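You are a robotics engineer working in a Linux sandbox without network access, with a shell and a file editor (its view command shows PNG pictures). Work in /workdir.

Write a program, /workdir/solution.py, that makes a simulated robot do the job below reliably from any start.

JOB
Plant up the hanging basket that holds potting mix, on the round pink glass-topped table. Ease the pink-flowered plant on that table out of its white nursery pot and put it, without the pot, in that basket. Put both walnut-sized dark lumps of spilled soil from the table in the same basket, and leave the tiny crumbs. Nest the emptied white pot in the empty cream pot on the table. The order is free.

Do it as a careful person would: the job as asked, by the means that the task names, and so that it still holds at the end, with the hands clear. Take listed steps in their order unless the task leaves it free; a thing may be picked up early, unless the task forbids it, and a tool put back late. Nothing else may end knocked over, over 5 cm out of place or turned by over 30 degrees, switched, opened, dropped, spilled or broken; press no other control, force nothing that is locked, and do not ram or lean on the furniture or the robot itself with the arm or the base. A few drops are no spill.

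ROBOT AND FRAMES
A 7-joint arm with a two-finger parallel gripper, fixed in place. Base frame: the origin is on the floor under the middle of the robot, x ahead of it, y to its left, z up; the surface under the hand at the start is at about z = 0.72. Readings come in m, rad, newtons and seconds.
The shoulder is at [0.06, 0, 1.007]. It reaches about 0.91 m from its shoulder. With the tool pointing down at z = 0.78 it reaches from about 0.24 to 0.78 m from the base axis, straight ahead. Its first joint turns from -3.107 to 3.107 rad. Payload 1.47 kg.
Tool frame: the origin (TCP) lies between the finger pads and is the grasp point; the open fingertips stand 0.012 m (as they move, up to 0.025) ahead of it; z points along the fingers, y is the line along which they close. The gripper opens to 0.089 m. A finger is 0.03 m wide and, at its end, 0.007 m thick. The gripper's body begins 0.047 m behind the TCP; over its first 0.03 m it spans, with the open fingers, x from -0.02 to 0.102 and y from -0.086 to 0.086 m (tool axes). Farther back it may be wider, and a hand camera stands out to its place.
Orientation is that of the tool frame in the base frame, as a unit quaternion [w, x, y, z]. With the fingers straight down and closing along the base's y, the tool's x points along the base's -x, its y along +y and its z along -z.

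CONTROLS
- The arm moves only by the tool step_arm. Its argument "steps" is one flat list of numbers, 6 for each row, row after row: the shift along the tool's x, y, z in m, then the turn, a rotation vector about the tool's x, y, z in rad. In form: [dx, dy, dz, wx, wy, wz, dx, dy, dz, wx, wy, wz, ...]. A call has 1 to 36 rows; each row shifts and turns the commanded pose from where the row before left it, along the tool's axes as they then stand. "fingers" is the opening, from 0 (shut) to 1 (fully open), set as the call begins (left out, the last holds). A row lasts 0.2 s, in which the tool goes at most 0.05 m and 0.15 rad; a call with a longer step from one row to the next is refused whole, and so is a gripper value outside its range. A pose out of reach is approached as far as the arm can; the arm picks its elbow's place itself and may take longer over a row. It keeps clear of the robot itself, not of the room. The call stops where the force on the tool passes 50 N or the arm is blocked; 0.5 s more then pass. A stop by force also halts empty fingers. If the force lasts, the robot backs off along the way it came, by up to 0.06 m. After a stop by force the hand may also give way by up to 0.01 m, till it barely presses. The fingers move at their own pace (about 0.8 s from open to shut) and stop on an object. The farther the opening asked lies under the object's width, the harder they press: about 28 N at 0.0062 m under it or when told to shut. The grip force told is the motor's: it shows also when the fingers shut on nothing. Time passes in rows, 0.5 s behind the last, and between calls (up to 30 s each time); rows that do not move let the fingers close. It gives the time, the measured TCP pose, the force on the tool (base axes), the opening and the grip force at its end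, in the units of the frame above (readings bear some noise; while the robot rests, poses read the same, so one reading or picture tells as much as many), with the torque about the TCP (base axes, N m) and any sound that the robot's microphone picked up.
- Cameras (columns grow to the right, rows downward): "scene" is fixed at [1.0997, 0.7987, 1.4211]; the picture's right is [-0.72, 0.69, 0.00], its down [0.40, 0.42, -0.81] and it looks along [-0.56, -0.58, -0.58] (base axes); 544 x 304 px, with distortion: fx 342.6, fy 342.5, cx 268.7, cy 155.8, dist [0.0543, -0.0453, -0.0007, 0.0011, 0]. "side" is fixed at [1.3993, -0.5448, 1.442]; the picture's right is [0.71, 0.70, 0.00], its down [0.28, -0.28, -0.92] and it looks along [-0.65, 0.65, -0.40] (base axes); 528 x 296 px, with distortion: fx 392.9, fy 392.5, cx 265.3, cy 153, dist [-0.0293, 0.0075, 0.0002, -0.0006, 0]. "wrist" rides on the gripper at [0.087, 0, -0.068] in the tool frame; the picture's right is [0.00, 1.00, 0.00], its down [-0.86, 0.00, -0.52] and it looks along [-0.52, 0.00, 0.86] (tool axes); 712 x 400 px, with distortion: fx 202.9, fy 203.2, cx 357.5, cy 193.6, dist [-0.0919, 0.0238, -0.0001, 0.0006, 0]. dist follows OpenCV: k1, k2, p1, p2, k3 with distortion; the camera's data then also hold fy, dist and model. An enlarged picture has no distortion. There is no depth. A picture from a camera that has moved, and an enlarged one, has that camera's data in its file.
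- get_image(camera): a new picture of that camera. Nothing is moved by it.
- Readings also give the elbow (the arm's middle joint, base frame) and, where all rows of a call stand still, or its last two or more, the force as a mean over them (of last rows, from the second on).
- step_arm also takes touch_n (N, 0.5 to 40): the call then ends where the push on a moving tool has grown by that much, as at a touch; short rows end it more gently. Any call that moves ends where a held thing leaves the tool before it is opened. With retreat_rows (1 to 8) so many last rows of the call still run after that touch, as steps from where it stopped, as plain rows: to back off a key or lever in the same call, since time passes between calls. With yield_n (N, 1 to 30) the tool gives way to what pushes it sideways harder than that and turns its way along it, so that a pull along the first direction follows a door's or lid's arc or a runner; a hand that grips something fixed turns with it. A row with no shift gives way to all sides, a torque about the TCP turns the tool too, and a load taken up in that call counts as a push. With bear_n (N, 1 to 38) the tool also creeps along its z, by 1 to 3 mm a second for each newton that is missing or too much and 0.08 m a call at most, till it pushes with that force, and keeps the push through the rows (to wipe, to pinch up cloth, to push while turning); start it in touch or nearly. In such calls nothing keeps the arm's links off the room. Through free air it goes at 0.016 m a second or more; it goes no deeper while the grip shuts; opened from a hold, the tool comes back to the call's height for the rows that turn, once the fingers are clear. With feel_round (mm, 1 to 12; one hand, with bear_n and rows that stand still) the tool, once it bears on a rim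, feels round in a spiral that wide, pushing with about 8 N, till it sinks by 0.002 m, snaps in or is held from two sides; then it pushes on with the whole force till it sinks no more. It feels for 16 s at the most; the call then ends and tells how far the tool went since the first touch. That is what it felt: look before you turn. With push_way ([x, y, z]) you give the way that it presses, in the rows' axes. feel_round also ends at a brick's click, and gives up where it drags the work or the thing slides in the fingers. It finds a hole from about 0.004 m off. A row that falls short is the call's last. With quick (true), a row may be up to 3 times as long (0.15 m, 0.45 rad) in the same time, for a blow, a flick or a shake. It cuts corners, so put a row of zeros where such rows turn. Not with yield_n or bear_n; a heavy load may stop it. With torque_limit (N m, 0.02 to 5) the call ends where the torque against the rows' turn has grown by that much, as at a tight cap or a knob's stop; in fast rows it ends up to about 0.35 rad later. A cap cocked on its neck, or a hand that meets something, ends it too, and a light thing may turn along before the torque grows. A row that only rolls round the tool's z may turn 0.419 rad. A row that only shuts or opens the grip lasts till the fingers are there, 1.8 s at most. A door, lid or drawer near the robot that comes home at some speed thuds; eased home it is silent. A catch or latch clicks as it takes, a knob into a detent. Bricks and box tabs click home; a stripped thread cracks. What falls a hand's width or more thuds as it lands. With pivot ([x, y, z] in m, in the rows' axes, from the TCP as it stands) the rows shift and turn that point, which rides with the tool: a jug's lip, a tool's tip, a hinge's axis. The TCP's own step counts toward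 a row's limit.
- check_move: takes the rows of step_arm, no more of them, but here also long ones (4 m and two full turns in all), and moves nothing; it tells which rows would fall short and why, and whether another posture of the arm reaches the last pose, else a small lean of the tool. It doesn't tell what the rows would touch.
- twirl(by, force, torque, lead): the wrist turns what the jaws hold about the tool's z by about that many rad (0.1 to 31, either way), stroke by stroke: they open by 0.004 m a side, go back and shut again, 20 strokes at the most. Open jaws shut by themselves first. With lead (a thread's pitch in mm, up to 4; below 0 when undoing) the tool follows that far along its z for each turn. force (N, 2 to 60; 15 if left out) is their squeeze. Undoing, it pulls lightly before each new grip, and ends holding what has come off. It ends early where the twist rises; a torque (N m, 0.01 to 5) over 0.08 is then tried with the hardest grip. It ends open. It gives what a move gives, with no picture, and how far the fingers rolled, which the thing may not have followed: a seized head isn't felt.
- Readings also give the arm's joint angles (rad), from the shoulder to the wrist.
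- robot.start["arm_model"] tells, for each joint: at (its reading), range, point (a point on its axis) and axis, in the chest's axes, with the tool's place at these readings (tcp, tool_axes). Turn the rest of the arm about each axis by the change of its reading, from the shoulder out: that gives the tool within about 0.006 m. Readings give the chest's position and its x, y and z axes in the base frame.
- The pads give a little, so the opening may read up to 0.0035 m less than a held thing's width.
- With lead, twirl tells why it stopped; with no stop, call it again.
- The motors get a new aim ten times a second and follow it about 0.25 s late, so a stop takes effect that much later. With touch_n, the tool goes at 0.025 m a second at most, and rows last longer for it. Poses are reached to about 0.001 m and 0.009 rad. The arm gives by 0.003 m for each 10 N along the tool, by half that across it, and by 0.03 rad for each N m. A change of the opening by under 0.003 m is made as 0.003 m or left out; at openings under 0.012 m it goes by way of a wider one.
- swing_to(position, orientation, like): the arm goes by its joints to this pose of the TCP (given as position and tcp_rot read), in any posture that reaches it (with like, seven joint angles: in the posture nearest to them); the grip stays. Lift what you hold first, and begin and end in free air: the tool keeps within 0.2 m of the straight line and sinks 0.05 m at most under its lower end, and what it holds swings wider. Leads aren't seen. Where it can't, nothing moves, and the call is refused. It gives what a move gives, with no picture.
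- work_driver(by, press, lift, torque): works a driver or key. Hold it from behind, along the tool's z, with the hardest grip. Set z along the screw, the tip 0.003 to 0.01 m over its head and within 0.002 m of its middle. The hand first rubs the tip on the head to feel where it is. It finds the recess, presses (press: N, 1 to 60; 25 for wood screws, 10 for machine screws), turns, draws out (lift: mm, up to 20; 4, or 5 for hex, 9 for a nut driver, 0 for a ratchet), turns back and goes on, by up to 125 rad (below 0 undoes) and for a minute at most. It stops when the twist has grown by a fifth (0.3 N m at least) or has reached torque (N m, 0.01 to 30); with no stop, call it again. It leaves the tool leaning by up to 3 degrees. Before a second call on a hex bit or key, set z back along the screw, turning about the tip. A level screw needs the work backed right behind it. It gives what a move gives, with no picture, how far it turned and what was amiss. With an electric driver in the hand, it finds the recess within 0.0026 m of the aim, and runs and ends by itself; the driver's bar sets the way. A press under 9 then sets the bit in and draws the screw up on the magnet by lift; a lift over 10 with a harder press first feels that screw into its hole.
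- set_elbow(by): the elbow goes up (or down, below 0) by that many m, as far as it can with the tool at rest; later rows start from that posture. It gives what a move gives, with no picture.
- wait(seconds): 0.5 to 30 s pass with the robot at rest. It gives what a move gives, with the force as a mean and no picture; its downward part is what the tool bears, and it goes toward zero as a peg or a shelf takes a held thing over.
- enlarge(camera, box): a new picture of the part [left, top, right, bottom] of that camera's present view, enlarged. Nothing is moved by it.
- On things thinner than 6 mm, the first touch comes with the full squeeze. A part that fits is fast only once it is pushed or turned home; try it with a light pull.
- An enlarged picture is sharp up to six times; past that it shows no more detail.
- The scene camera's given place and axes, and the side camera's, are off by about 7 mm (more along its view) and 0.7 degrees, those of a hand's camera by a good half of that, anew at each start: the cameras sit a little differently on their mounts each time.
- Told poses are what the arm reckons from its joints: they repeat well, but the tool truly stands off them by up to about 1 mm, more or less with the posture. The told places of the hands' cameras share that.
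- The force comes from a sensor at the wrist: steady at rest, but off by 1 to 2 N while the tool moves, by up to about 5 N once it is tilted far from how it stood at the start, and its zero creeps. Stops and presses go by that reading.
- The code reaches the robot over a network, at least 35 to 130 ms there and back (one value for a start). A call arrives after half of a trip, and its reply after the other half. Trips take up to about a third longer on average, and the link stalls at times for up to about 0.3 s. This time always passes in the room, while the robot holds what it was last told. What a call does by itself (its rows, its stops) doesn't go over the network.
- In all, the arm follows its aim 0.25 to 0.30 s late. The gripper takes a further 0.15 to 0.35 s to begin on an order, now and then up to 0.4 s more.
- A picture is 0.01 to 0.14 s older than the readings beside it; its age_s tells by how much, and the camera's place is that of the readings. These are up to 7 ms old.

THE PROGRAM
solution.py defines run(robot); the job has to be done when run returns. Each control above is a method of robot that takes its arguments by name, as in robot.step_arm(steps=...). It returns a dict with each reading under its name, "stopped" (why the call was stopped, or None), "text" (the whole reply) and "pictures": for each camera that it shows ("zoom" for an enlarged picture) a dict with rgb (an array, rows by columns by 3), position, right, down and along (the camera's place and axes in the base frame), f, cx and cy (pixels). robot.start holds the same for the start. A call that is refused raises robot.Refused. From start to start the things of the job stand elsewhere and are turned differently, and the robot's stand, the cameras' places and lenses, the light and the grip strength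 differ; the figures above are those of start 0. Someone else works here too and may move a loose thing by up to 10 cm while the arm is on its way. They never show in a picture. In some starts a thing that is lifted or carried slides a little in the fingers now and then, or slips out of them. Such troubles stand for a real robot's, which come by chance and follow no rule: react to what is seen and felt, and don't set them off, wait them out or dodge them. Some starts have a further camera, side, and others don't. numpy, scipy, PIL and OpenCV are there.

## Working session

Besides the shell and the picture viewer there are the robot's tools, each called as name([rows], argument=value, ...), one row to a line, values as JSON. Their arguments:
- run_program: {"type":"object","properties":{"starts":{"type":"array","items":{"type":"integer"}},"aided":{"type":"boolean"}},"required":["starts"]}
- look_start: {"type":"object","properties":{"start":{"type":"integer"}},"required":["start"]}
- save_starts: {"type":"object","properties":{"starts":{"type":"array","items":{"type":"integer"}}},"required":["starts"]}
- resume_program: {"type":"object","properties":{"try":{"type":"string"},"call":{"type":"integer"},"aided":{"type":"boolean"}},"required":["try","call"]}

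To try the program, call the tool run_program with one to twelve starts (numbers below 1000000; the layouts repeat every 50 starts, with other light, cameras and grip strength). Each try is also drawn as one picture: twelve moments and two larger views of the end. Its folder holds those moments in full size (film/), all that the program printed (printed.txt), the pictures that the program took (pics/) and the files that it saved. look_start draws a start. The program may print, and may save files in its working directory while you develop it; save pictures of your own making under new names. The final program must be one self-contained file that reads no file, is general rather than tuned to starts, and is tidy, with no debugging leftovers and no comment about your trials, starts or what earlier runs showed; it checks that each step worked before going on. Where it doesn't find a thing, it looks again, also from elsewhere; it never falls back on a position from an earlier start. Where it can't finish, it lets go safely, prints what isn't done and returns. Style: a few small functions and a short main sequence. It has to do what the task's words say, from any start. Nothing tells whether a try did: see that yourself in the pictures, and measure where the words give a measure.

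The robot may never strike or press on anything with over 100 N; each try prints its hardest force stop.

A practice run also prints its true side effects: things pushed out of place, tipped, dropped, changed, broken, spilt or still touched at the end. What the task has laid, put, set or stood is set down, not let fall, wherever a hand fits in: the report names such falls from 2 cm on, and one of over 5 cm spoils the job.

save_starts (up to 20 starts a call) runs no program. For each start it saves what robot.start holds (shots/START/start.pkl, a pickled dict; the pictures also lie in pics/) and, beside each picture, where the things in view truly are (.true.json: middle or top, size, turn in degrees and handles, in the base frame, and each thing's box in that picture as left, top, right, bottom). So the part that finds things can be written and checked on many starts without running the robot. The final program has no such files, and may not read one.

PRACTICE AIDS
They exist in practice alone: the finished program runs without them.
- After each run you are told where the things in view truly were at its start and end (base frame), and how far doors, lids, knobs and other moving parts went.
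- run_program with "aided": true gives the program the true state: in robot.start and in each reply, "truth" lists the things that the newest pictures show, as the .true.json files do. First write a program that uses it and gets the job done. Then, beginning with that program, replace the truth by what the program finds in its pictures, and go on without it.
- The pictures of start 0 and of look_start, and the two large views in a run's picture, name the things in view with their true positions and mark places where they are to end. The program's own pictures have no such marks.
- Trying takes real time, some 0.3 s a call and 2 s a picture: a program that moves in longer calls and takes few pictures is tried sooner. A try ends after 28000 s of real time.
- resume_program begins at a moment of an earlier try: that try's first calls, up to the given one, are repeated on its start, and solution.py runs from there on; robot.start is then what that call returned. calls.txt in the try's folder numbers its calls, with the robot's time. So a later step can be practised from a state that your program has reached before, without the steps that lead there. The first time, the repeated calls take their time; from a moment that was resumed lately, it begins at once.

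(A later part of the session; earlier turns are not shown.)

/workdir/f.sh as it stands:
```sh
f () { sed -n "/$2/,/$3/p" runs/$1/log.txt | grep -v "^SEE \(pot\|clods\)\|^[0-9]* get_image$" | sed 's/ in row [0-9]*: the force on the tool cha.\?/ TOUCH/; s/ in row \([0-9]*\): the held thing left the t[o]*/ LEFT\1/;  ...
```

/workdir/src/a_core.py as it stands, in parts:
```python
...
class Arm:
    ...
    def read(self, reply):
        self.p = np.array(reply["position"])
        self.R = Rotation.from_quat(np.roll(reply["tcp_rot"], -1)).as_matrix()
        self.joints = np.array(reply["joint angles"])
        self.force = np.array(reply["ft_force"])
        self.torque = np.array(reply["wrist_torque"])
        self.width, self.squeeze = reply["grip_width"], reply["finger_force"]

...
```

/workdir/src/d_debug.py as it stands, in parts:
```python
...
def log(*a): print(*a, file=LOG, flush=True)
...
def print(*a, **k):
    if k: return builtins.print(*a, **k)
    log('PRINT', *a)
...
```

```bash
cd /workdir; grep -n "SEE clods\|SEE cl\|PRINT\|passed\|force on" runs/118_start62/log.txt | cut -c1-130 | head -40; sed -n '/^83 /,$p' runs/118_start62/log.txt | grep -v "1070)\|1069)\|1071)\|SEE pot\|get_image" | head -16 | cut -c1-170; echo; grep -c . /dev/null; python3 - <<'E'
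import glob,re
n=0
for d in sorted(glob.glob('runs/09*')+glob.glob('runs/1*')):
    try: L=open(d+'/log.txt').read().split('\n')
    except: continue
    ph=''
    if 'PHASE carry_clod' in L: n+=1
    for i,l in enumerate(L):
        if l.startswith('PHASE'): ph=l[6:]
        if 'held thing left' in l and ph in('carry_clod','pinch_pot','carry_plant','pour','right_pot'):
            print(d[5:],ph,re.sub(r' F\S+| j \S+ \S+ \S+|the held thing left the t\w*','',l)[:95],'=>',re.findall(r'cl\d+\([^t]*',' '.join(L[i+1:i+5]))[-1:] if ph=='carry_clod' else '')
print(n)
E
```

```text
38:SEE clods ok (-2 0) (-1 1)
43:SEE cl41 41x45 a5
58:52 (593 480 846) F0,1,-0 w36.4/11 j 0.7 0.1 1.3 in row 11: the force on the tool cha cl41(595 481 831 t8 y140)
60:54 (593 480 820) F0,0,0 w36.4/11 j 0.7 0.1 1.3 in row 9: the force on the tool chan cl41(596 481 805 t8 y140)
73:SEE clods ok (-2 -0)
78:SEE cl49 46x53 a-5
94:PRINT gather_clod: it slipped out of the fingers
105:SEE clods NO 
111:SEE clods NO 
117:SEE clods ok (-251 -100)
122:SEE cl41 27x40 a-21 t34
126:107 (325 425 902) F-1,-0,3 w62.0/0 j 1.1 0.1 -0.9 in row 8: the force on the tool pass cl41(600 487 792 t35 y138) stops so far
127:PRINT gather_clod: stopped in row 8: the force on the tool passed its limit at 50 N (the readings are from after the stop); th
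139:SEE clods NO 
145:SEE clods ok (-246 -90)
150:PRINT gather_clod: the lump is no longer there
160:SEE clods NO 
166:SEE clods NO 
172:SEE clods ok (-255 -98)
177:SEE cl41 28x32 a24 t35
185:PRINT gather_clod: the lump is no longer there
195:SEE clods NO 
201:SEE clods ok (-246 -91)
206:SEE cl41 20x33 a-8 t35
210:174 (362 427 866) F0,0,5 w67.2/2 j 0.8 0.2 -1.1 in row 9: the force on the tool pass lab(410 430 890 t90 y45) jar(394 456 803 
211:PRINT gather_clod: stopped in row 9: the force on the tool passed its limit at 72 N (the readings are from after the stop); th
213:175 (362 428 869) F0,0,8 w80.0/0 j 0.8 0.2 -1.1 in row 1: the force on the tool chan lab(417 438 890 t90 y46) jar(400 463 803 
225:SEE clods NO 
231:SEE clods ok (-255 -94)
236:SEE cl41 25x40 a-13 t46
244:PRINT gather_clod: the lump is no longer there
254:SEE clods NO 
260:SEE clods ok (-256 -94)
265:SEE cl41 32x45 a-22 t45
273:PRINT gather_clod: the lump is no longer there
283:SEE clods NO 
289:SEE clods ok (-256 -95)
294:SEE cl41 27x38 a-11 t45
302:PRINT gather_clod: the lump is no longer there
312:SEE clods NO 
83 (578 144 1062) F-0,1,0 w33.2/0 j 0.6 -0.4 2.4  cl49(1286 -215 13 t147 y6)
SEE clods NO 
SEE clods NO 
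SEE clods ok (-251 -100)
PHASE grasp_clod
SEE cl41 27x40 a-21 t34
way gap 20 grasp_clod
107 (325 425 902) F-1,-0,3 w62.0/0 j 1.1 0.1 -0.9 in row 8: the force on the tool pass cl41(600 487 792 t35 y138) stops so far=1, the hardest at 50 N
PRINT gather_clod: stopped in row 8: the force on the tool passed its limit at 50 N (the readings are from after the stop); the commanded pose is now the measured one
PHASE stand_clear
108 (305 458 1036) F0,1,-0 w62.0/0 j 1.1 0.1 -0.9  stops so far=1, the hardest at 50 N
SEE clods NO 
SEE clods ok (-246 -90)
PHASE grasp_clod
PRINT gather_clod: the lump is no longer there
PHASE stand_clear

0
090_start16 carry_clod 33 (522 202 786) w32.8/0 in row 5:  cl41(545 205 737 t77 y-123) => []
090_start19 carry_clod 65 (520 78 786) w34.8/0 in row 5:  cl49(538 76 744 t48 y-97) => ['cl49(515 76 736 ']
091_start15 carry_clod 82 (444 44 814) w32.8/0 in row 7:  cl49(455 61 736 t0 y-104) => []
091_start15 carry_clod 106 (453 36 912) w32.8/0 in row 14:  cl49(504 145 734 t143 y152) cr(587 158 781 t0 y58) heard=t => ['cl49(505 146 732 ']
102_start27 carry_clod 81 (536 158 927) w32.8/0 in row 26:  cl49(665 -56 664 t61 y-162) heard=thud => ['cl49(-1219 -1220 12 ']
114_start51 carry_plant 193 (374 199 839) w80.0/0 in row 9:  pl(381 231 770 t69 y-31) sh[-12] => 
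118_start62 carry_clod 81 (600 168 925) w33.2/0 in row 12:  cl49(179 -192 74 t39 y78) heard=thud => ['cl49(1286 -215 13 ']
66
```

```bash
cd /workdir; . ./f.sh; f 118_start66 "PHASE grasp_clod" "PHASE grasp_potted" 120 150 | grep -v "1070)\|1069)\|1071)" | sed '/PHASE grasp_potted/q' | head -64
```

```text
PHASE grasp_clod
SEE cl41 40x45 a14
way gap 16 grasp_clod
44 (507 160 788) F0,0,0 w62.2/0 
45 (507 159 788) F-0,0,0 w62.2/0 
47 (521 201 748) F0,0,0 w62.2/0 
48 (521 201 748) F0,0,0 w44.0/0 
49 (521 202 749) F-0,0,1 w34.4/6 
SEE g32.1:34.4/6
PHASE carry_clod
way gap 13 carry_clod
way gap 17 carry_clod
50 (521 202 755) F-0,0,-0 w34.4/4  cl41(522 201 738 t1 y-127)
51 (558 511 882) F-0,0,-0 w34.4/4  cl41(573 509 873 t53 y-49)
52 (558 510 806) F0,-0,0 w34.4/4 TOUCHcl41(573 508 797 t53 y-49)
53 (558 510 806) F0,-0,-0 w34.4/5 
54 (558 510 805) F0,0,0 w34.4/5 TOUCH
55 (558 510 805) F0,-0,0 w34.4/4 
56 (558 510 803) F2,-0,2 w44.0/0  cl41(566 508 787 t40 y-29)
57 (556 511 920) F0,0,0 w44.4/0  cl41(566 507 786 t36 y-26)
PHASE grasp_clod
SEE cl49 49x52 a-9
way gap 13 grasp_clod
74 (408 118 789) F0,0,0 w62.2/0  cl49(471 187 736 t0 y34)
75 (407 119 789) F0,0,0 w62.2/0  cl49(483 195 736 t0 y36)
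77 (407 119 789) F0,0,0 w54.8/0 
PRINT gather_clod: the lump is no longer there
PHASE stand_clear
PHASE grasp_clod
SEE cl49 49x53 a-12
way gap 17 grasp_clod
94 (504 164 796) F0,0,-0 w62.2/0 
95 (504 165 796) F0,0,-0 w62.2/0 
97 (485 199 749) F0,0,-0 w62.2/0 
98 (485 199 749) F0,0,-0 w52.2/0 
99 (485 199 750) F0,-0,0 w43.3/13  cl49(486 197 736 t0 y36)
SEE g39.5:43.3/13
PHASE carry_clod
way gap 14 carry_clod
way gap 16 carry_clod
100 (512 195 780) F0,0,-0 w42.5/9  cl49(513 194 766 t0 y36)
101 (557 454 879) F-0,0,-1 w42.5/8  cl49(568 457 870 t40 y110)
102 (558 455 843) F0,0,0 w42.5/9 TOUCHcl49(568 458 833 t40 y110) cl41(567 507 783 t36 y-24)
103 (558 455 843) F0,0,0 w42.5/8 
104 (558 455 838) F0,0,0 w42.5/8 TOUCH cl49(569 457 829 t40 y110)
105 (558 455 838) F0,0,0 w42.5/9 
106 (558 455 838) F0,0,0 w52.5/0  cl49(568 462 826 t45 y107)
107 (557 455 918) F-0,-0,-1 w52.5/0  cl49(571 465 825 t40 y103)
PHASE grasp_potted
```

```bash
cd /workdir && wc -l src/a_core.py src/b_view.py src/c_task.py src/d_debug.py && cat b.sh && cat src/a_core.py
```

```text
  306 src/a_core.py
  238 src/b_view.py
  658 src/c_task.py
  120 src/d_debug.py
 1322 total
#!/bin/bash
cd /workdir/src; cat "$@" > ../solution.py; python3 -m pyflakes ../solution.py 2>/dev/null | head; python3 -c "import ast;ast.parse(open('/workdir/solution.py').read())"
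"""Plant up the hanging basket.

The foliage gives the fingers no hold, so the plant is unpotted as a gardener would: the pot is
tipped over the table and drawn off the root ball, which is then lifted by its sides.
"""
from contextlib import suppress
from itertools import product

import cv2
import numpy as np
from scipy.spatial.transform import Rotation, Slerp

UP = np.array([0.0, 0.0, 1.0])
TABLE = 0.72
OPEN = 0.089
POT_FOOT, POT_RIM, POT_HEIGHT = 0.0375, 0.0535, 0.122
BALL_FOOT, BALL_TOP, BALL_HEIGHT = 0.033, 0.0455, 0.105
BASKET_RIM, BASKET_HEIGHT = 0.187, 0.155
GLASS, TABLE_RIM = 0.29, 0.306
LYING, POT_LYING, NESTED = 69, 82.5, 0.036
TRAVEL = 1.07

# Where the emptied pot is stood: distance from the table's middle, angle from the basket.
STAND = (0.247, 214.8)
# The pot's mouth while it is drawn off the root ball: along the table, over it, and the pot's tilt.
POUR = ((0.116, 0.04, 80), (0.11, 0.05, 95), (0.095, 0.052, 106), (0.07, 0.05, 106), (0.04, 0.042, 106),
        (0.03, 0.024, 103), (0.018, 0.009, 100), (-0.025, 0.007, 99), (-0.04, 0.03, 97))
# The hand on its way out of the basket: back, up, and the dip of the fingers.
EXIT = ((0.03, 0.008, 24), (0.06, 0.018, 27), (0.09, 0.035, 30), (0.115, 0.075, 37), (0.14, 0.13, 45), (0.16, 0.25, 50))
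# How far the hand is round the pot from the top while tipping it; its height and dip on the root ball.
POUR_SIDE, BALL_GRIP, BALL_DIP = 35, 0.072, 16


class Setback(Exception):
    """A step did not work; it can be tried again after a new look."""


class Slip(Setback):
    """The held thing has left the fingers."""


# ---------------------------------------------------------------- geometry (angles in degrees)

def unit(v):
    return v / np.linalg.norm(v)


def heading(azimuth):
    return np.array([np.cos(np.radians(azimuth)), np.sin(np.radians(azimuth)), 0.0])


def azimuth_of(v):
    return np.degrees(np.arctan2(v[1], v[0]))


def wrapped(angle):
    return (angle + 180) % 360 - 180


def turn(axis, angle):
    return Rotation.from_rotvec(np.radians(angle) * np.asarray(axis, float)).as_matrix()


def at_height(p, z):
    return np.array([p[0], p[1], z])


def apart(a, b):
    return np.hypot(a[0] - b[0], a[1] - b[1])


def above(place):
    """The nearest point to a place that the arm reaches with ease at the height of travel."""
    radius = np.hypot(place[0], place[1])
    return at_height(np.asarray(place) * np.clip(radius, 0.34, 0.66) / radius, TRAVEL)


def tool(azimuth, pitch=0.0, roll=0.0):
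    """Fingers down, then raised by pitch towards the azimuth; the camera is behind or below."""
    return turn(UP, azimuth) @ turn([0, 1, 0], 180 - pitch) @ turn(UP, roll)


def leaning(azimuth, tilt):
    """A thing's axes (forward, left, own up) when it is tipped towards the azimuth."""
    return turn(UP, azimuth) @ turn([0, 1, 0], tilt)


def rotation_vector(matrix):
    return Rotation.from_matrix(matrix).as_rotvec()


# ---------------------------------------------------------------- arm

class Kinematics:
    def __init__(self, start):
        model = start["arm_model"]
        self.zero = np.array(model["at"])
        self.limits = np.array(model["range"])
        self.points = np.array(model["point"]) + start["chest position"]
        self.axes = np.array([unit(np.array(a)) for a in model["axis"]])
        self.tcp = np.array(model["tcp"]) + start["chest position"]
        self.frame = Rotation.from_quat(np.roll(start["tcp_rot"], -1)).as_matrix()

    def forward(self, joints):
        R, t, points, axes = np.eye(3), np.zeros(3), [], []
        turns = Rotation.from_rotvec(self.axes * (joints - self.zero)[:, None]).as_matrix()
        for step, point, axis in zip(turns, self.points, self.axes):
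            points.append(R @ point + t)
            axes.append(R @ axis)
            t, R = t + R @ (point - step @ point), R @ step
        return R @ self.tcp + t, R @ self.frame, np.array(points), np.array(axes)

    def solve(self, joints, p, R, rounds):
        joints, ease = np.array(joints, float), np.array([1, 1, 0.3, 1, 1, 1, 1])
        for _ in range(rounds):
            now, frame, points, axes = self.forward(joints)
            error = np.r_[p - now, 0.3 * rotation_vector(R @ frame.T)]
            J = np.vstack([np.cross(axes, now - points).T, 0.3 * axes.T]) * ease
            step = ease * (J.T @ np.linalg.solve(J @ J.T + 1e-4 * np.eye(6), error))
            joints += step * min(1, 0.4 / max(np.abs(step).max(), 1e-9))
        return joints, np.linalg.norm(error)

    def posture(self, p, R):
        """The joint angles of the elbow-up arm at the pose, and how far it stays off the pose."""
        joints = np.array([np.arctan2(p[1], p[0]), 0.4, 0, 1.7, 0, 1.05, 0])
        joints[6] = swing_and_twist(self.forward(joints)[1], R)[1]
        joints, error = self.solve(joints, p, R, 16)
        joints[6] = np.radians(wrapped(np.degrees(joints[6])))
        return joints, error

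    def at_ease(self, p, R):
        """Whether the arm holds the pose with its elbow well bent."""
        joints, error = self.posture(p, R)
        return error < 0.002 and joints[3] > 0.75

    def reaches(self, p, R, obstacles):
        """Whether the arm holds the pose away from its stops, with its forearm clear of the obstacles."""
        joints, error = self.posture(p, R)
        room = np.minimum(joints - self.limits[:, 0], self.limits[:, 1] - joints)
        _, _, points, axes = self.forward(joints)
        forearm = points[4] - np.outer([0, 0.07, 0.14], axes[4])
        return (error < 0.002 and room.min() > 0.25 and joints[3] > 0.75 and joints[5] > 0.2
                and least_gap(forearm, 0.055, obstacles) > 0)


def swing_and_twist(R0, R1):
    """The turn from R0 to R1 as a swing of the tool's z and a twist about it (rad)."""
    normal = np.cross(R0[:, 2], R1[:, 2])
    size = np.linalg.norm(normal)
    swing = normal / max(size, 1e-9) * np.arctan2(size, R0[:, 2] @ R1[:, 2])
    return swing, rotation_vector((Rotation.from_rotvec(swing).as_matrix() @ R0).T @ R1)[2]


class Arm:
    def __init__(self, robot):
        self.robot = robot
        self.kinematics = Kinematics(robot.start)
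        self.aim = OPEN
        self.read(robot.start)

    def read(self, reply):
        self.p = np.array(reply["position"])
        self.R = Rotation.from_quat(np.roll(reply["tcp_rot"], -1)).as_matrix()
        self.joints = np.array(reply["joint angles"])
        self.force = np.array(reply["ft_force"])
        self.torque = np.array(reply["wrist_torque"])
        self.width, self.squeeze = reply["grip_width"], reply["finger_force"]

    def way(self, poses, step, sweep):
        """Poses a short step apart, from here on; the wrist rolls the way that avoids its stop."""
        way, joints = [(self.p, self.R)], self.joints
        for p1, R1 in poses:
            p0, R0 = way[-1]
            swing, twist = swing_and_twist(R0, R1)

            def pose(s):
                swung = Rotation.from_rotvec(s * swing).as_matrix() @ R0
                return p0 + s * (p1 - p0), swung @ turn(UP, np.degrees(s * twist))

            for s in np.linspace(0, 1, 7)[1:]:
                joints, _ = self.kinematics.solve(joints, *pose(s), 2)
            if abs(joints[6]) > np.pi + 0.1 and abs(twist) > 0.3:
                other_way = 2 * np.pi * np.sign(joints[6])
                twist, joints[6] = twist - other_way, joints[6] - other_way
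            angle = np.hypot(np.linalg.norm(swing), twist)
            count = int(np.ceil(max(np.linalg.norm(p1 - p0) / step, angle / sweep) - 1e-6))
            way += [pose(s) for s in np.linspace(0, 1, count + 1)[1:]]
        return way

    def off(self, pose):
        p, R = pose
        return np.linalg.norm(self.p - p) + 0.15 * np.linalg.norm(rotation_vector(self.R.T @ R))

    def follow(self, poses, step=0.04, sweep=0.13, **options):
        """Move through the poses. Returns whether a touch that was asked for ended the move."""
        way = self.way(poses, step, sweep)
        while len(way) > 1:
            rows = [np.r_[Ra.T @ (pb - pa), rotation_vector(Ra.T @ Rb)]
                    for (pa, Ra), (pb, Rb) in zip(way[:36], way[1:37])]
            reply = self.robot.step_arm(steps=np.ravel(rows).tolist(), **options)
            self.read(reply)
            stop, done = reply["stopped"] or "", len(rows)
            if "touch_n" in options and "changed by" in stop:
                return True
            if "left the tool" in stop:
                self.rest()
                if not self.holds():
                    raise Slip("it slipped out of the fingers")
                nearest = min(range(done + 1), key=lambda k: self.off(way[k]))
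                way = self.way(way[min(nearest + 1, len(way) - 1):], 1.1 * step, 1.1 * sweep)
            elif stop:
                raise Setback(stop)
            else:
                way = way[done:]
        if self.off(poses[-1]) > 0.02:
            raise Setback("the arm fell short")
        return False

    def go(self, p, R=None, **options):
        return self.follow([(np.array(p), self.R if R is None else R)], **options)

    def lower(self, z, force):
        """Go straight down till something is felt, to the height z at most."""
        return self.go(at_height(self.p, z), step=0.004, touch_n=force)

    def grip(self, width):
        before, self.aim = self.width, width
        self.read(self.robot.step_arm(steps=[0.0] * 6, fingers=float(np.clip(width / OPEN, 0, 1))))
        if abs(self.width - before) < 0.0015 < abs(self.width - width):
            self.rest()

    def holds(self):
        return self.squeeze > 1.2 and self.width > 0.002

    def rest(self, seconds=0.5):
        self.read(self.robot.wait(seconds=seconds))

    def load(self):
        self.rest()
        return -self.force[2]

    def aloft(self, p, R):
        """The frame for the height of travel over a pose: its own, or with the fingers straight down."""
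        if self.kinematics.at_ease(above(p), R):
            return R
        return Rotation.from_rotvec(swing_and_twist(R, tool(0))[0]).as_matrix() @ R

    def travel(self, p, R, opening):
        """With the hand empty: rise above everything on the table, swing over, and come down."""
        if self.p[2] < TRAVEL - 0.02:
            self.go(above(self.p), self.aloft(self.p, self.R))
        over = self.aloft(p, R)
        try:
            self.read(self.robot.swing_to(position=above(p).tolist(),
                                          orientation=np.roll(Rotation.from_matrix(over).as_quat(), 1).tolist(),
                                          like=self.kinematics.posture(above(p), over)[0].tolist()))
        except self.robot.Refused:
            self.go(above(p), over)
        self.go(p, R, fingers=opening / OPEN)


# ---------------------------------------------------------------- room for the hand

def hand_balls(width):
    """Balls (x, y, z, radius in the tool frame) that cover the hand and its camera."""
    y = width / 2
    pairs = [(0, y, 0.003, 0.016), (0, y + 0.015, -0.03, 0.02), (0, 0.03 + 0.8 * y, -0.06, 0.021)]
    return np.array(pairs + [(x, -y, z, r) for x, y, z, r in pairs] + [
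        (0, 0, -0.065, 0.03), (0, 0, -0.11, 0.055), (0, 0, -0.16, 0.055), (0, 0, -0.21, 0.055),
        (0.05, 0, -0.085, 0.018), (0.087, 0, -0.075, 0.022)])


def least_gap(points, radii, obstacles):
    """The least gap between balls and obstacles, which are rings: (middle, radii, heights over the table)."""
    gap = np.inf
    for middle, inner, outer, low, high in obstacles:
        r, z = np.linalg.norm(points[..., :2] - middle[:2], axis=-1), points[..., 2] - TABLE
        out = np.array([np.maximum(inner - r if inner else -1, r - outer), np.maximum(low - z, z - high)])
        distance = np.linalg.norm(np.maximum(out, 0), axis=0) + np.minimum(out.max(axis=0), 0)
        gap = min(gap, (distance - radii).min())
    return gap


def clearance(poses, width, obstacles):
    """The least gap between the hand and the obstacles on the way through the poses."""
    knots, times = np.arange(len(poses)), np.linspace(0, len(poses) - 1, 6 * len(poses) - 5)
    places = np.array([np.interp(times, knots, along) for along in zip(*(p for p, _ in poses))]).T
    frames = Slerp(knots, Rotation.from_matrix([R for _, R in poses]))(times).as_matrix()
    balls = hand_balls(width)
    return least_gap(places[:, None] + balls[:, :3] @ frames.transpose(0, 2, 1), balls[:, 3], obstacles)


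def best_way(arm, ways, width, obstacles, enough, in_hand=False):
    """Of (cost, poses) pairs, the reachable poses that best weigh cost against room (in mm)."""
    gaps = [clearance(poses, width, obstacles) for _, poses in ways]
    ranks = [cost - 1000 * (min(gap, enough) + 3 * min(gap, 0)) for (cost, _), gap in zip(ways, gaps)]
    for k in np.argsort(ranks):
        poses = ways[k][1]
        if (in_hand or gaps[k] > -0.016) and all(arm.kinematics.reaches(*pose, obstacles) for pose in poses[:0:-1]):
            return poses
    raise Setback("there is no room for the hand")


def drawn_back(p, R, distance, straight):
    """The pose at a distance along a way out that runs straight back for a stretch and then up."""
    return p - min(distance, straight) * R[:, 2] + max(distance - straight, 0) * UP, R
```

```bash
cd /workdir && cat src/b_view.py
```

```text
# ---------------------------------------------------------------- pictures

def solid(*circles):
    """Points on circles (radius, height) about a thing's axis; their hull is its shape."""
    return np.array([radius * heading(angle) + height * UP
                     for radius, height in circles for angle in range(0, 360, 12)])


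POT = solid((POT_FOOT, 0), (POT_RIM, POT_HEIGHT))
BALL = solid((BALL_FOOT + 0.002, 0.001), (BALL_TOP, BALL_HEIGHT - 0.002))
LEAVES = solid((0.11, 0.135), (0.115, 0.18), (0.07, 0.235))
CLOD = solid((0.012, -0.012), (0.018, -0.005), (0.018, 0.005), (0.012, 0.012))
BASKET = solid((0.11, 0), (0.165, 0.08), (BASKET_RIM, BASKET_HEIGHT))
BALL_SIDE = np.array([[np.interp(height, (0, BALL_HEIGHT), (BALL_FOOT, BALL_TOP)) * heading(angle) + height * UP
                       for angle in range(134, 227, 2)] for height in np.arange(0.006, 0.056, 0.001)])
# The blossoms on the plant's trailing branch, with the branch towards -x.
BLOSSOMS = np.array([(-0.098, 0.038, 0.048), (-0.086, -0.022, 0.072), (-0.106, 0.026, 0.116), (-0.074, -0.05, 0.144)])


def placed(shape, foot, axes=np.eye(3)):
    return foot + shape @ axes.T


def ramp(values, middle, softness):
    return np.clip((values - middle) / softness, -1, 1)


def hand_parts(width):
    """Corner points, in the tool frame, of the parts of the hand that its camera sees."""
    y, tip = width / 2, 0.027 - 0.012 * (width / OPEN) ** 2
    boxes = [((y - 0.003, y + 0.013), (-0.03, tip)), ((y - 0.008, y + 0.034), (-0.07, tip - 0.038)),
             ((0, 0.08), (-0.08, -0.042))]
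    return [np.array([(x, side * y, z) for x in (-0.02, 0.019) for y in ys for z in zs])
            for ys, zs in boxes for side in (1, -1)]


class View:
    """A picture with its camera. Its colours are kept as brightness, redness and yellowness."""

    def __init__(self, picture, hand=np.eye(3), mounting=np.zeros(3)):
        self.hand = hand
        self.origin = picture["position"] + hand @ mounting
        self.axes = np.array([picture["right"], picture["down"], picture["along"]])
        self.focal = np.array([picture["f"], picture.get("fy", picture["f"])])
        self.centre = np.array([picture["cx"], picture["cy"]])
        self.distortion = np.array(picture.get("dist", np.zeros(5)))
        self.size = picture["rgb"].shape[:2]
        r, g, b = np.log(cv2.GaussianBlur(picture["rgb"].astype(np.float32), (0, 0), 1.2) + 8).transpose(2, 0, 1)
        self.colours = np.array([(r + g + b) / 3, r - g, g - b])
        self.pink = (r - g > 0.35) & (g - b < -0.08)

    def pixels(self, points):
        local = (points - self.origin) @ self.axes.T
        xy = local[..., :2] / np.maximum(local[..., 2:], 0.002)
        r2 = np.minimum((xy ** 2).sum(axis=-1, keepdims=True), ((self.centre / self.focal) ** 2).sum())
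        k1, k2 = self.distortion[:2]
        return np.clip(self.centre + self.focal * xy * (1 + k1 * r2 + k2 * r2 ** 2), -9000, 9000)

    def sample(self, image, points):
        return cv2.remap(image.astype(np.float32), self.pixels(points).astype(np.float32), None, cv2.INTER_LINEAR)

    def outline(self, points):
        """The window of the picture that the hull of the points lies in, and its mask there."""
        hull = cv2.convexHull(np.round(16 * self.pixels(points)).astype(np.int32))[:, 0]
        low = np.clip(hull.min(axis=0) // 16, 0, np.array(self.size[::-1]) - 1)
        high = np.clip(hull.max(axis=0) // 16 + 2, low + 1, self.size[::-1])
        mask = cv2.fillConvexPoly(np.zeros((high - low)[::-1], np.uint8), hull - 16 * low, 1, shift=4)
        return (slice(low[1], high[1]), slice(low[0], high[0])), mask.astype(bool)

    def region(self, hulls):
        covered = np.zeros(self.size, bool)
        for window, mask in map(self.outline, hulls):
            covered[window] |= mask
        return covered

    def classify(self, table, hand):
        """Maps of how much each pixel speaks for (1) or against (-1) pots, soil, leaves and basket."""
        camera = np.array([[self.focal[0], 0, self.centre[0]], [0, self.focal[1], self.centre[1]], [0, 0, 1]])
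        grid = np.indices(self.size)[::-1].reshape(2, -1).T.astype(float)
        xy = cv2.undistortPoints(grid[:, None], camera, self.distortion)[:, 0]
        rays = (np.c_[xy, np.ones(len(xy))] @ self.axes).reshape(*self.size, 3)
        ground = self.origin + rays * (TABLE - self.origin[2]) / np.minimum(rays[..., 2:], -1e-3)
        reach = np.linalg.norm(ground - table, axis=2)
        free = ~self.region(hand)
        bright, red, yellow = self.colours
        grey = free & (reach < GLASS) & (np.abs(red - 0.06) < 0.15) & (np.abs(yellow) < 0.1)
        grey = grey if grey.sum() > 200 else free
        grey = grey & (yellow < np.percentile(yellow[grey], 10) + 0.04)
        glass = grey & (np.abs(bright - np.percentile(bright[grey], 35)) < 0.25)
        bright, red, yellow = self.colours - np.median(self.colours[:, glass], axis=1)[:, None, None]
        green = (red < -0.12) & (yellow > 0.12)
        flowers = self.pink & (np.abs(reach - TABLE_RIM) > 0.03)
        plain = free & (cv2.dilate((green | flowers).astype(np.uint8), np.ones((3, 3))) == 0)
        pale = np.maximum(ramp(bright, 0.5, 0.2), np.minimum(ramp(bright, 0.1, 0.1), ramp(yellow, 0.1, 0.03)))
        floor = (reach > TABLE_RIM) & (yellow < 0.08) & (pale > 0)
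        dull = (cv2.morphologyEx(bright, cv2.MORPH_OPEN, np.ones((9, 9))) < 0.55)
        self.maps = {
            "pot": np.where(self.pink, -1, pale) * (plain & ~floor),
            "clod": np.where(dull, ramp(yellow, 0.04, 0.025), -1) * (plain & (reach < TABLE_RIM + 0.02)),
            "ball": np.where(dull, np.minimum(ramp(yellow, 0.06, 0.03), ramp(red, 0, 0.03)), -1) * (plain & (bright > -0.5)),
            "leaves": np.where(green | flowers & (reach < GLASS), 1, -0.4 * ~self.pink) * free,
            "blossoms": cv2.GaussianBlur(np.float32(flowers & (reach < GLASS)), (0, 0), 3),
            "basket": np.where(bright < -0.3, 0, np.minimum(ramp(yellow, 0.1, 0.05), ramp(red, 0.06, 0.04))) * plain}
        return self


class Evidence:
    """What some views say about one kind of thing, with other known things blanked out."""

    def __init__(self, views, kind, others=()):
        self.layers = [(view, view.maps[kind] * ~view.region(others)) for view in views]

    def votes(self, points):
        """The votes inside the outline of the points, and how many pixels that outline holds."""
        total, area = 0.0, 1
        for view, image in self.layers:
            window, mask = view.outline(points)
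            total, area = total + image[window][mask].sum(), area + mask.sum()
        return total, area

    def score(self, points):
        return self.votes(points)[0]

    def share(self, points):
        return np.divide(*self.votes(points))


def climb(score, guesses, steps):
    """From the best of the guesses, step uphill with ever shorter steps."""
    best = np.array(max(guesses, key=score), float)
    value, steps = score(best), np.diag(steps)
    moves = [a + b for a in (*steps, *-steps) for b in (0 * a, *steps, *-steps) if a @ b == 0]
    for scale in 0.5 ** np.arange(5):
        for _ in range(20):
            top, move = max(((score(best + scale * move), move) for move in moves), key=lambda pair: pair[0])
            if top <= value:
                break
            value, best = top, best + scale * move
    return best


def places_around(middle, radius, step):
    span = np.arange(-int(radius / step), int(radius / step) + 1) * step
    return [(middle[0] + x, middle[1] + y) for x in span for y in span if np.hypot(x, y) <= radius]


def flat_grid(middle, radius, step, z):
    span = np.arange(-radius, radius, step)
    x, y = np.meshgrid(middle[0] + span, middle[1] + span)
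    return np.dstack([x, y, np.full_like(x, z)])


def ring_mean(image, inner, outer, step):
    """At each cell of a flat grid, the mean of the image over a ring round it."""
    span = np.arange(-int(outer / step), int(outer / step) + 1) * step
    distance = np.hypot(*np.meshgrid(span, span))
    ring = (inner <= distance) & (distance < outer)
    return cv2.filter2D(image, -1, ring / ring.sum())


def find_table(views):
    """The middle of the pink ring, and the share of the ring that was seen."""
    grid = flat_grid((0, 0), 1.2, 0.004, TABLE)
    pink = sum(view.sample(view.pink, grid) for view in views) / len(views)
    fit = sum(sign * ring_mean(pink, TABLE_RIM + a, TABLE_RIM + b, 0.004)
              for sign, a, b in ((1, -0.012, 0.012), (-0.5, -0.04, -0.02), (-0.5, 0.02, 0.04)))
    return grid[np.unravel_index(fit.argmax(), fit.shape)], fit.max()


def find_upright(evidence, shape, middle, radius, z=TABLE):
    """The foot of the best fitting upright thing near the middle, and how well it fills its outline."""
    def points(place):
        return placed(shape, at_height(place, z))

    place = climb(lambda place: evidence.score(points(place)), places_around(middle, radius, 0.02), (0.008, 0.008))
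    return at_height(place, z), evidence.share(points(place))


def find_clods(evidence, table):
    """The places of walnut-sized brown patches with bare glass round them, the clearest first."""
    grid = flat_grid(table, TABLE_RIM + 0.04, 0.002, TABLE + 0.015)
    layers = [view.sample(image, grid) for view, image in evidence.layers]
    say = np.maximum(sum(np.abs(layer) for layer in layers), 1)
    brown = sum(layers) / say
    inside = ring_mean(brown, 0, 0.015, 0.002)
    around = ring_mean(brown, 0.03, 0.04, 0.002)
    fit = np.where((inside > 0.45) & (around < -0.15), inside - around, 0)
    fit[np.linalg.norm(grid[..., :2] - table[:2], axis=2) > TABLE_RIM] = 0
    clods = []
    while fit.max() > 1.25:
        peak = grid[np.unravel_index(fit.argmax(), fit.shape)]
        distance = np.linalg.norm(grid - peak, axis=2)
        clods.append(grid[(distance < 0.027) & (brown > 0)].mean(axis=0))
        fit[distance < 0.032] = 0
    return clods


def clod_outline(view, clod):
    """A lump's narrow and long widths and the azimuth of its length, from an enlarged view from above."""
    grid = flat_grid(clod, 0.05, 0.0007, clod[2])
    distance, yellow = np.linalg.norm(grid - clod, axis=2), cv2.blur(view.sample(view.colours[2], grid), (2, 2))
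    edge = 0.25 * np.median(yellow[distance < 0.012]) + 0.75 * np.percentile(yellow[np.abs(distance - 0.04) < 0.005], 65)
    brown = cv2.morphologyEx(((yellow > edge) & (distance < 0.035)).astype(np.uint8), cv2.MORPH_OPEN, np.ones((4, 4)))
    patches = cv2.findContours(brown, cv2.RETR_EXTERNAL, cv2.CHAIN_APPROX_NONE)[0]
    patch = max(patches, key=cv2.contourArea, default=None)
    if patch is None or min(cv2.minAreaRect(patch)[1]) < 30:
        raise Setback("the lump is no longer there")
    points = grid[cv2.fillConvexPoly(0 * brown, cv2.convexHull(patch), 1) > 0]
    slant = (view.origin - clod)[:2] / (view.origin - clod)[2]
    spreads, ways = np.linalg.eigh(np.cov(points[:, :2].T) - 0.007 ** 2 * np.outer(slant, slant))
    return 4 * np.sqrt(np.abs(spreads)), azimuth_of(ways[:, 1])


def find_lying(evidence, shape, tilt, middle, radius, azimuths=range(0, 360, 30)):
    """Foot and axes of the best fitting thing that lies tipped on the edge of its foot."""
    edge, height = np.hypot(*shape[0, :2]), shape[-1, 2]

    def pose(x, y, azimuth):
        axes = leaning(azimuth, tilt)
        return at_height((x, y) - height / 2 * axes[:2, 2], TABLE + edge * np.sin(np.radians(tilt))), axes

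    def score(values):
        return evidence.score(placed(shape, *pose(*values)))

    places = places_around(middle, radius, 0.025)
    fits = [climb(score, [(*place, azimuth) for place in places], (0.008, 0.008, 8)) for azimuth in azimuths]
    foot, axes = pose(*max(fits, key=score))
    return foot, axes, evidence.share(placed(shape, foot, axes))


def find_branch(views, foot, axes):
    """The angle of the trailing branch round the lying plant, from the top towards its left."""
    angles = np.arange(-130, 131)
    points = np.array([placed(BLOSSOMS, foot, axes @ turn(UP, -angle)) for angle in angles])
    pink = np.array([view.sample(view.maps["blossoms"], points) for view in views])
    return angles[(pink.min(axis=0) + pink.mean(axis=0)).sum(axis=1).argmax()]
```

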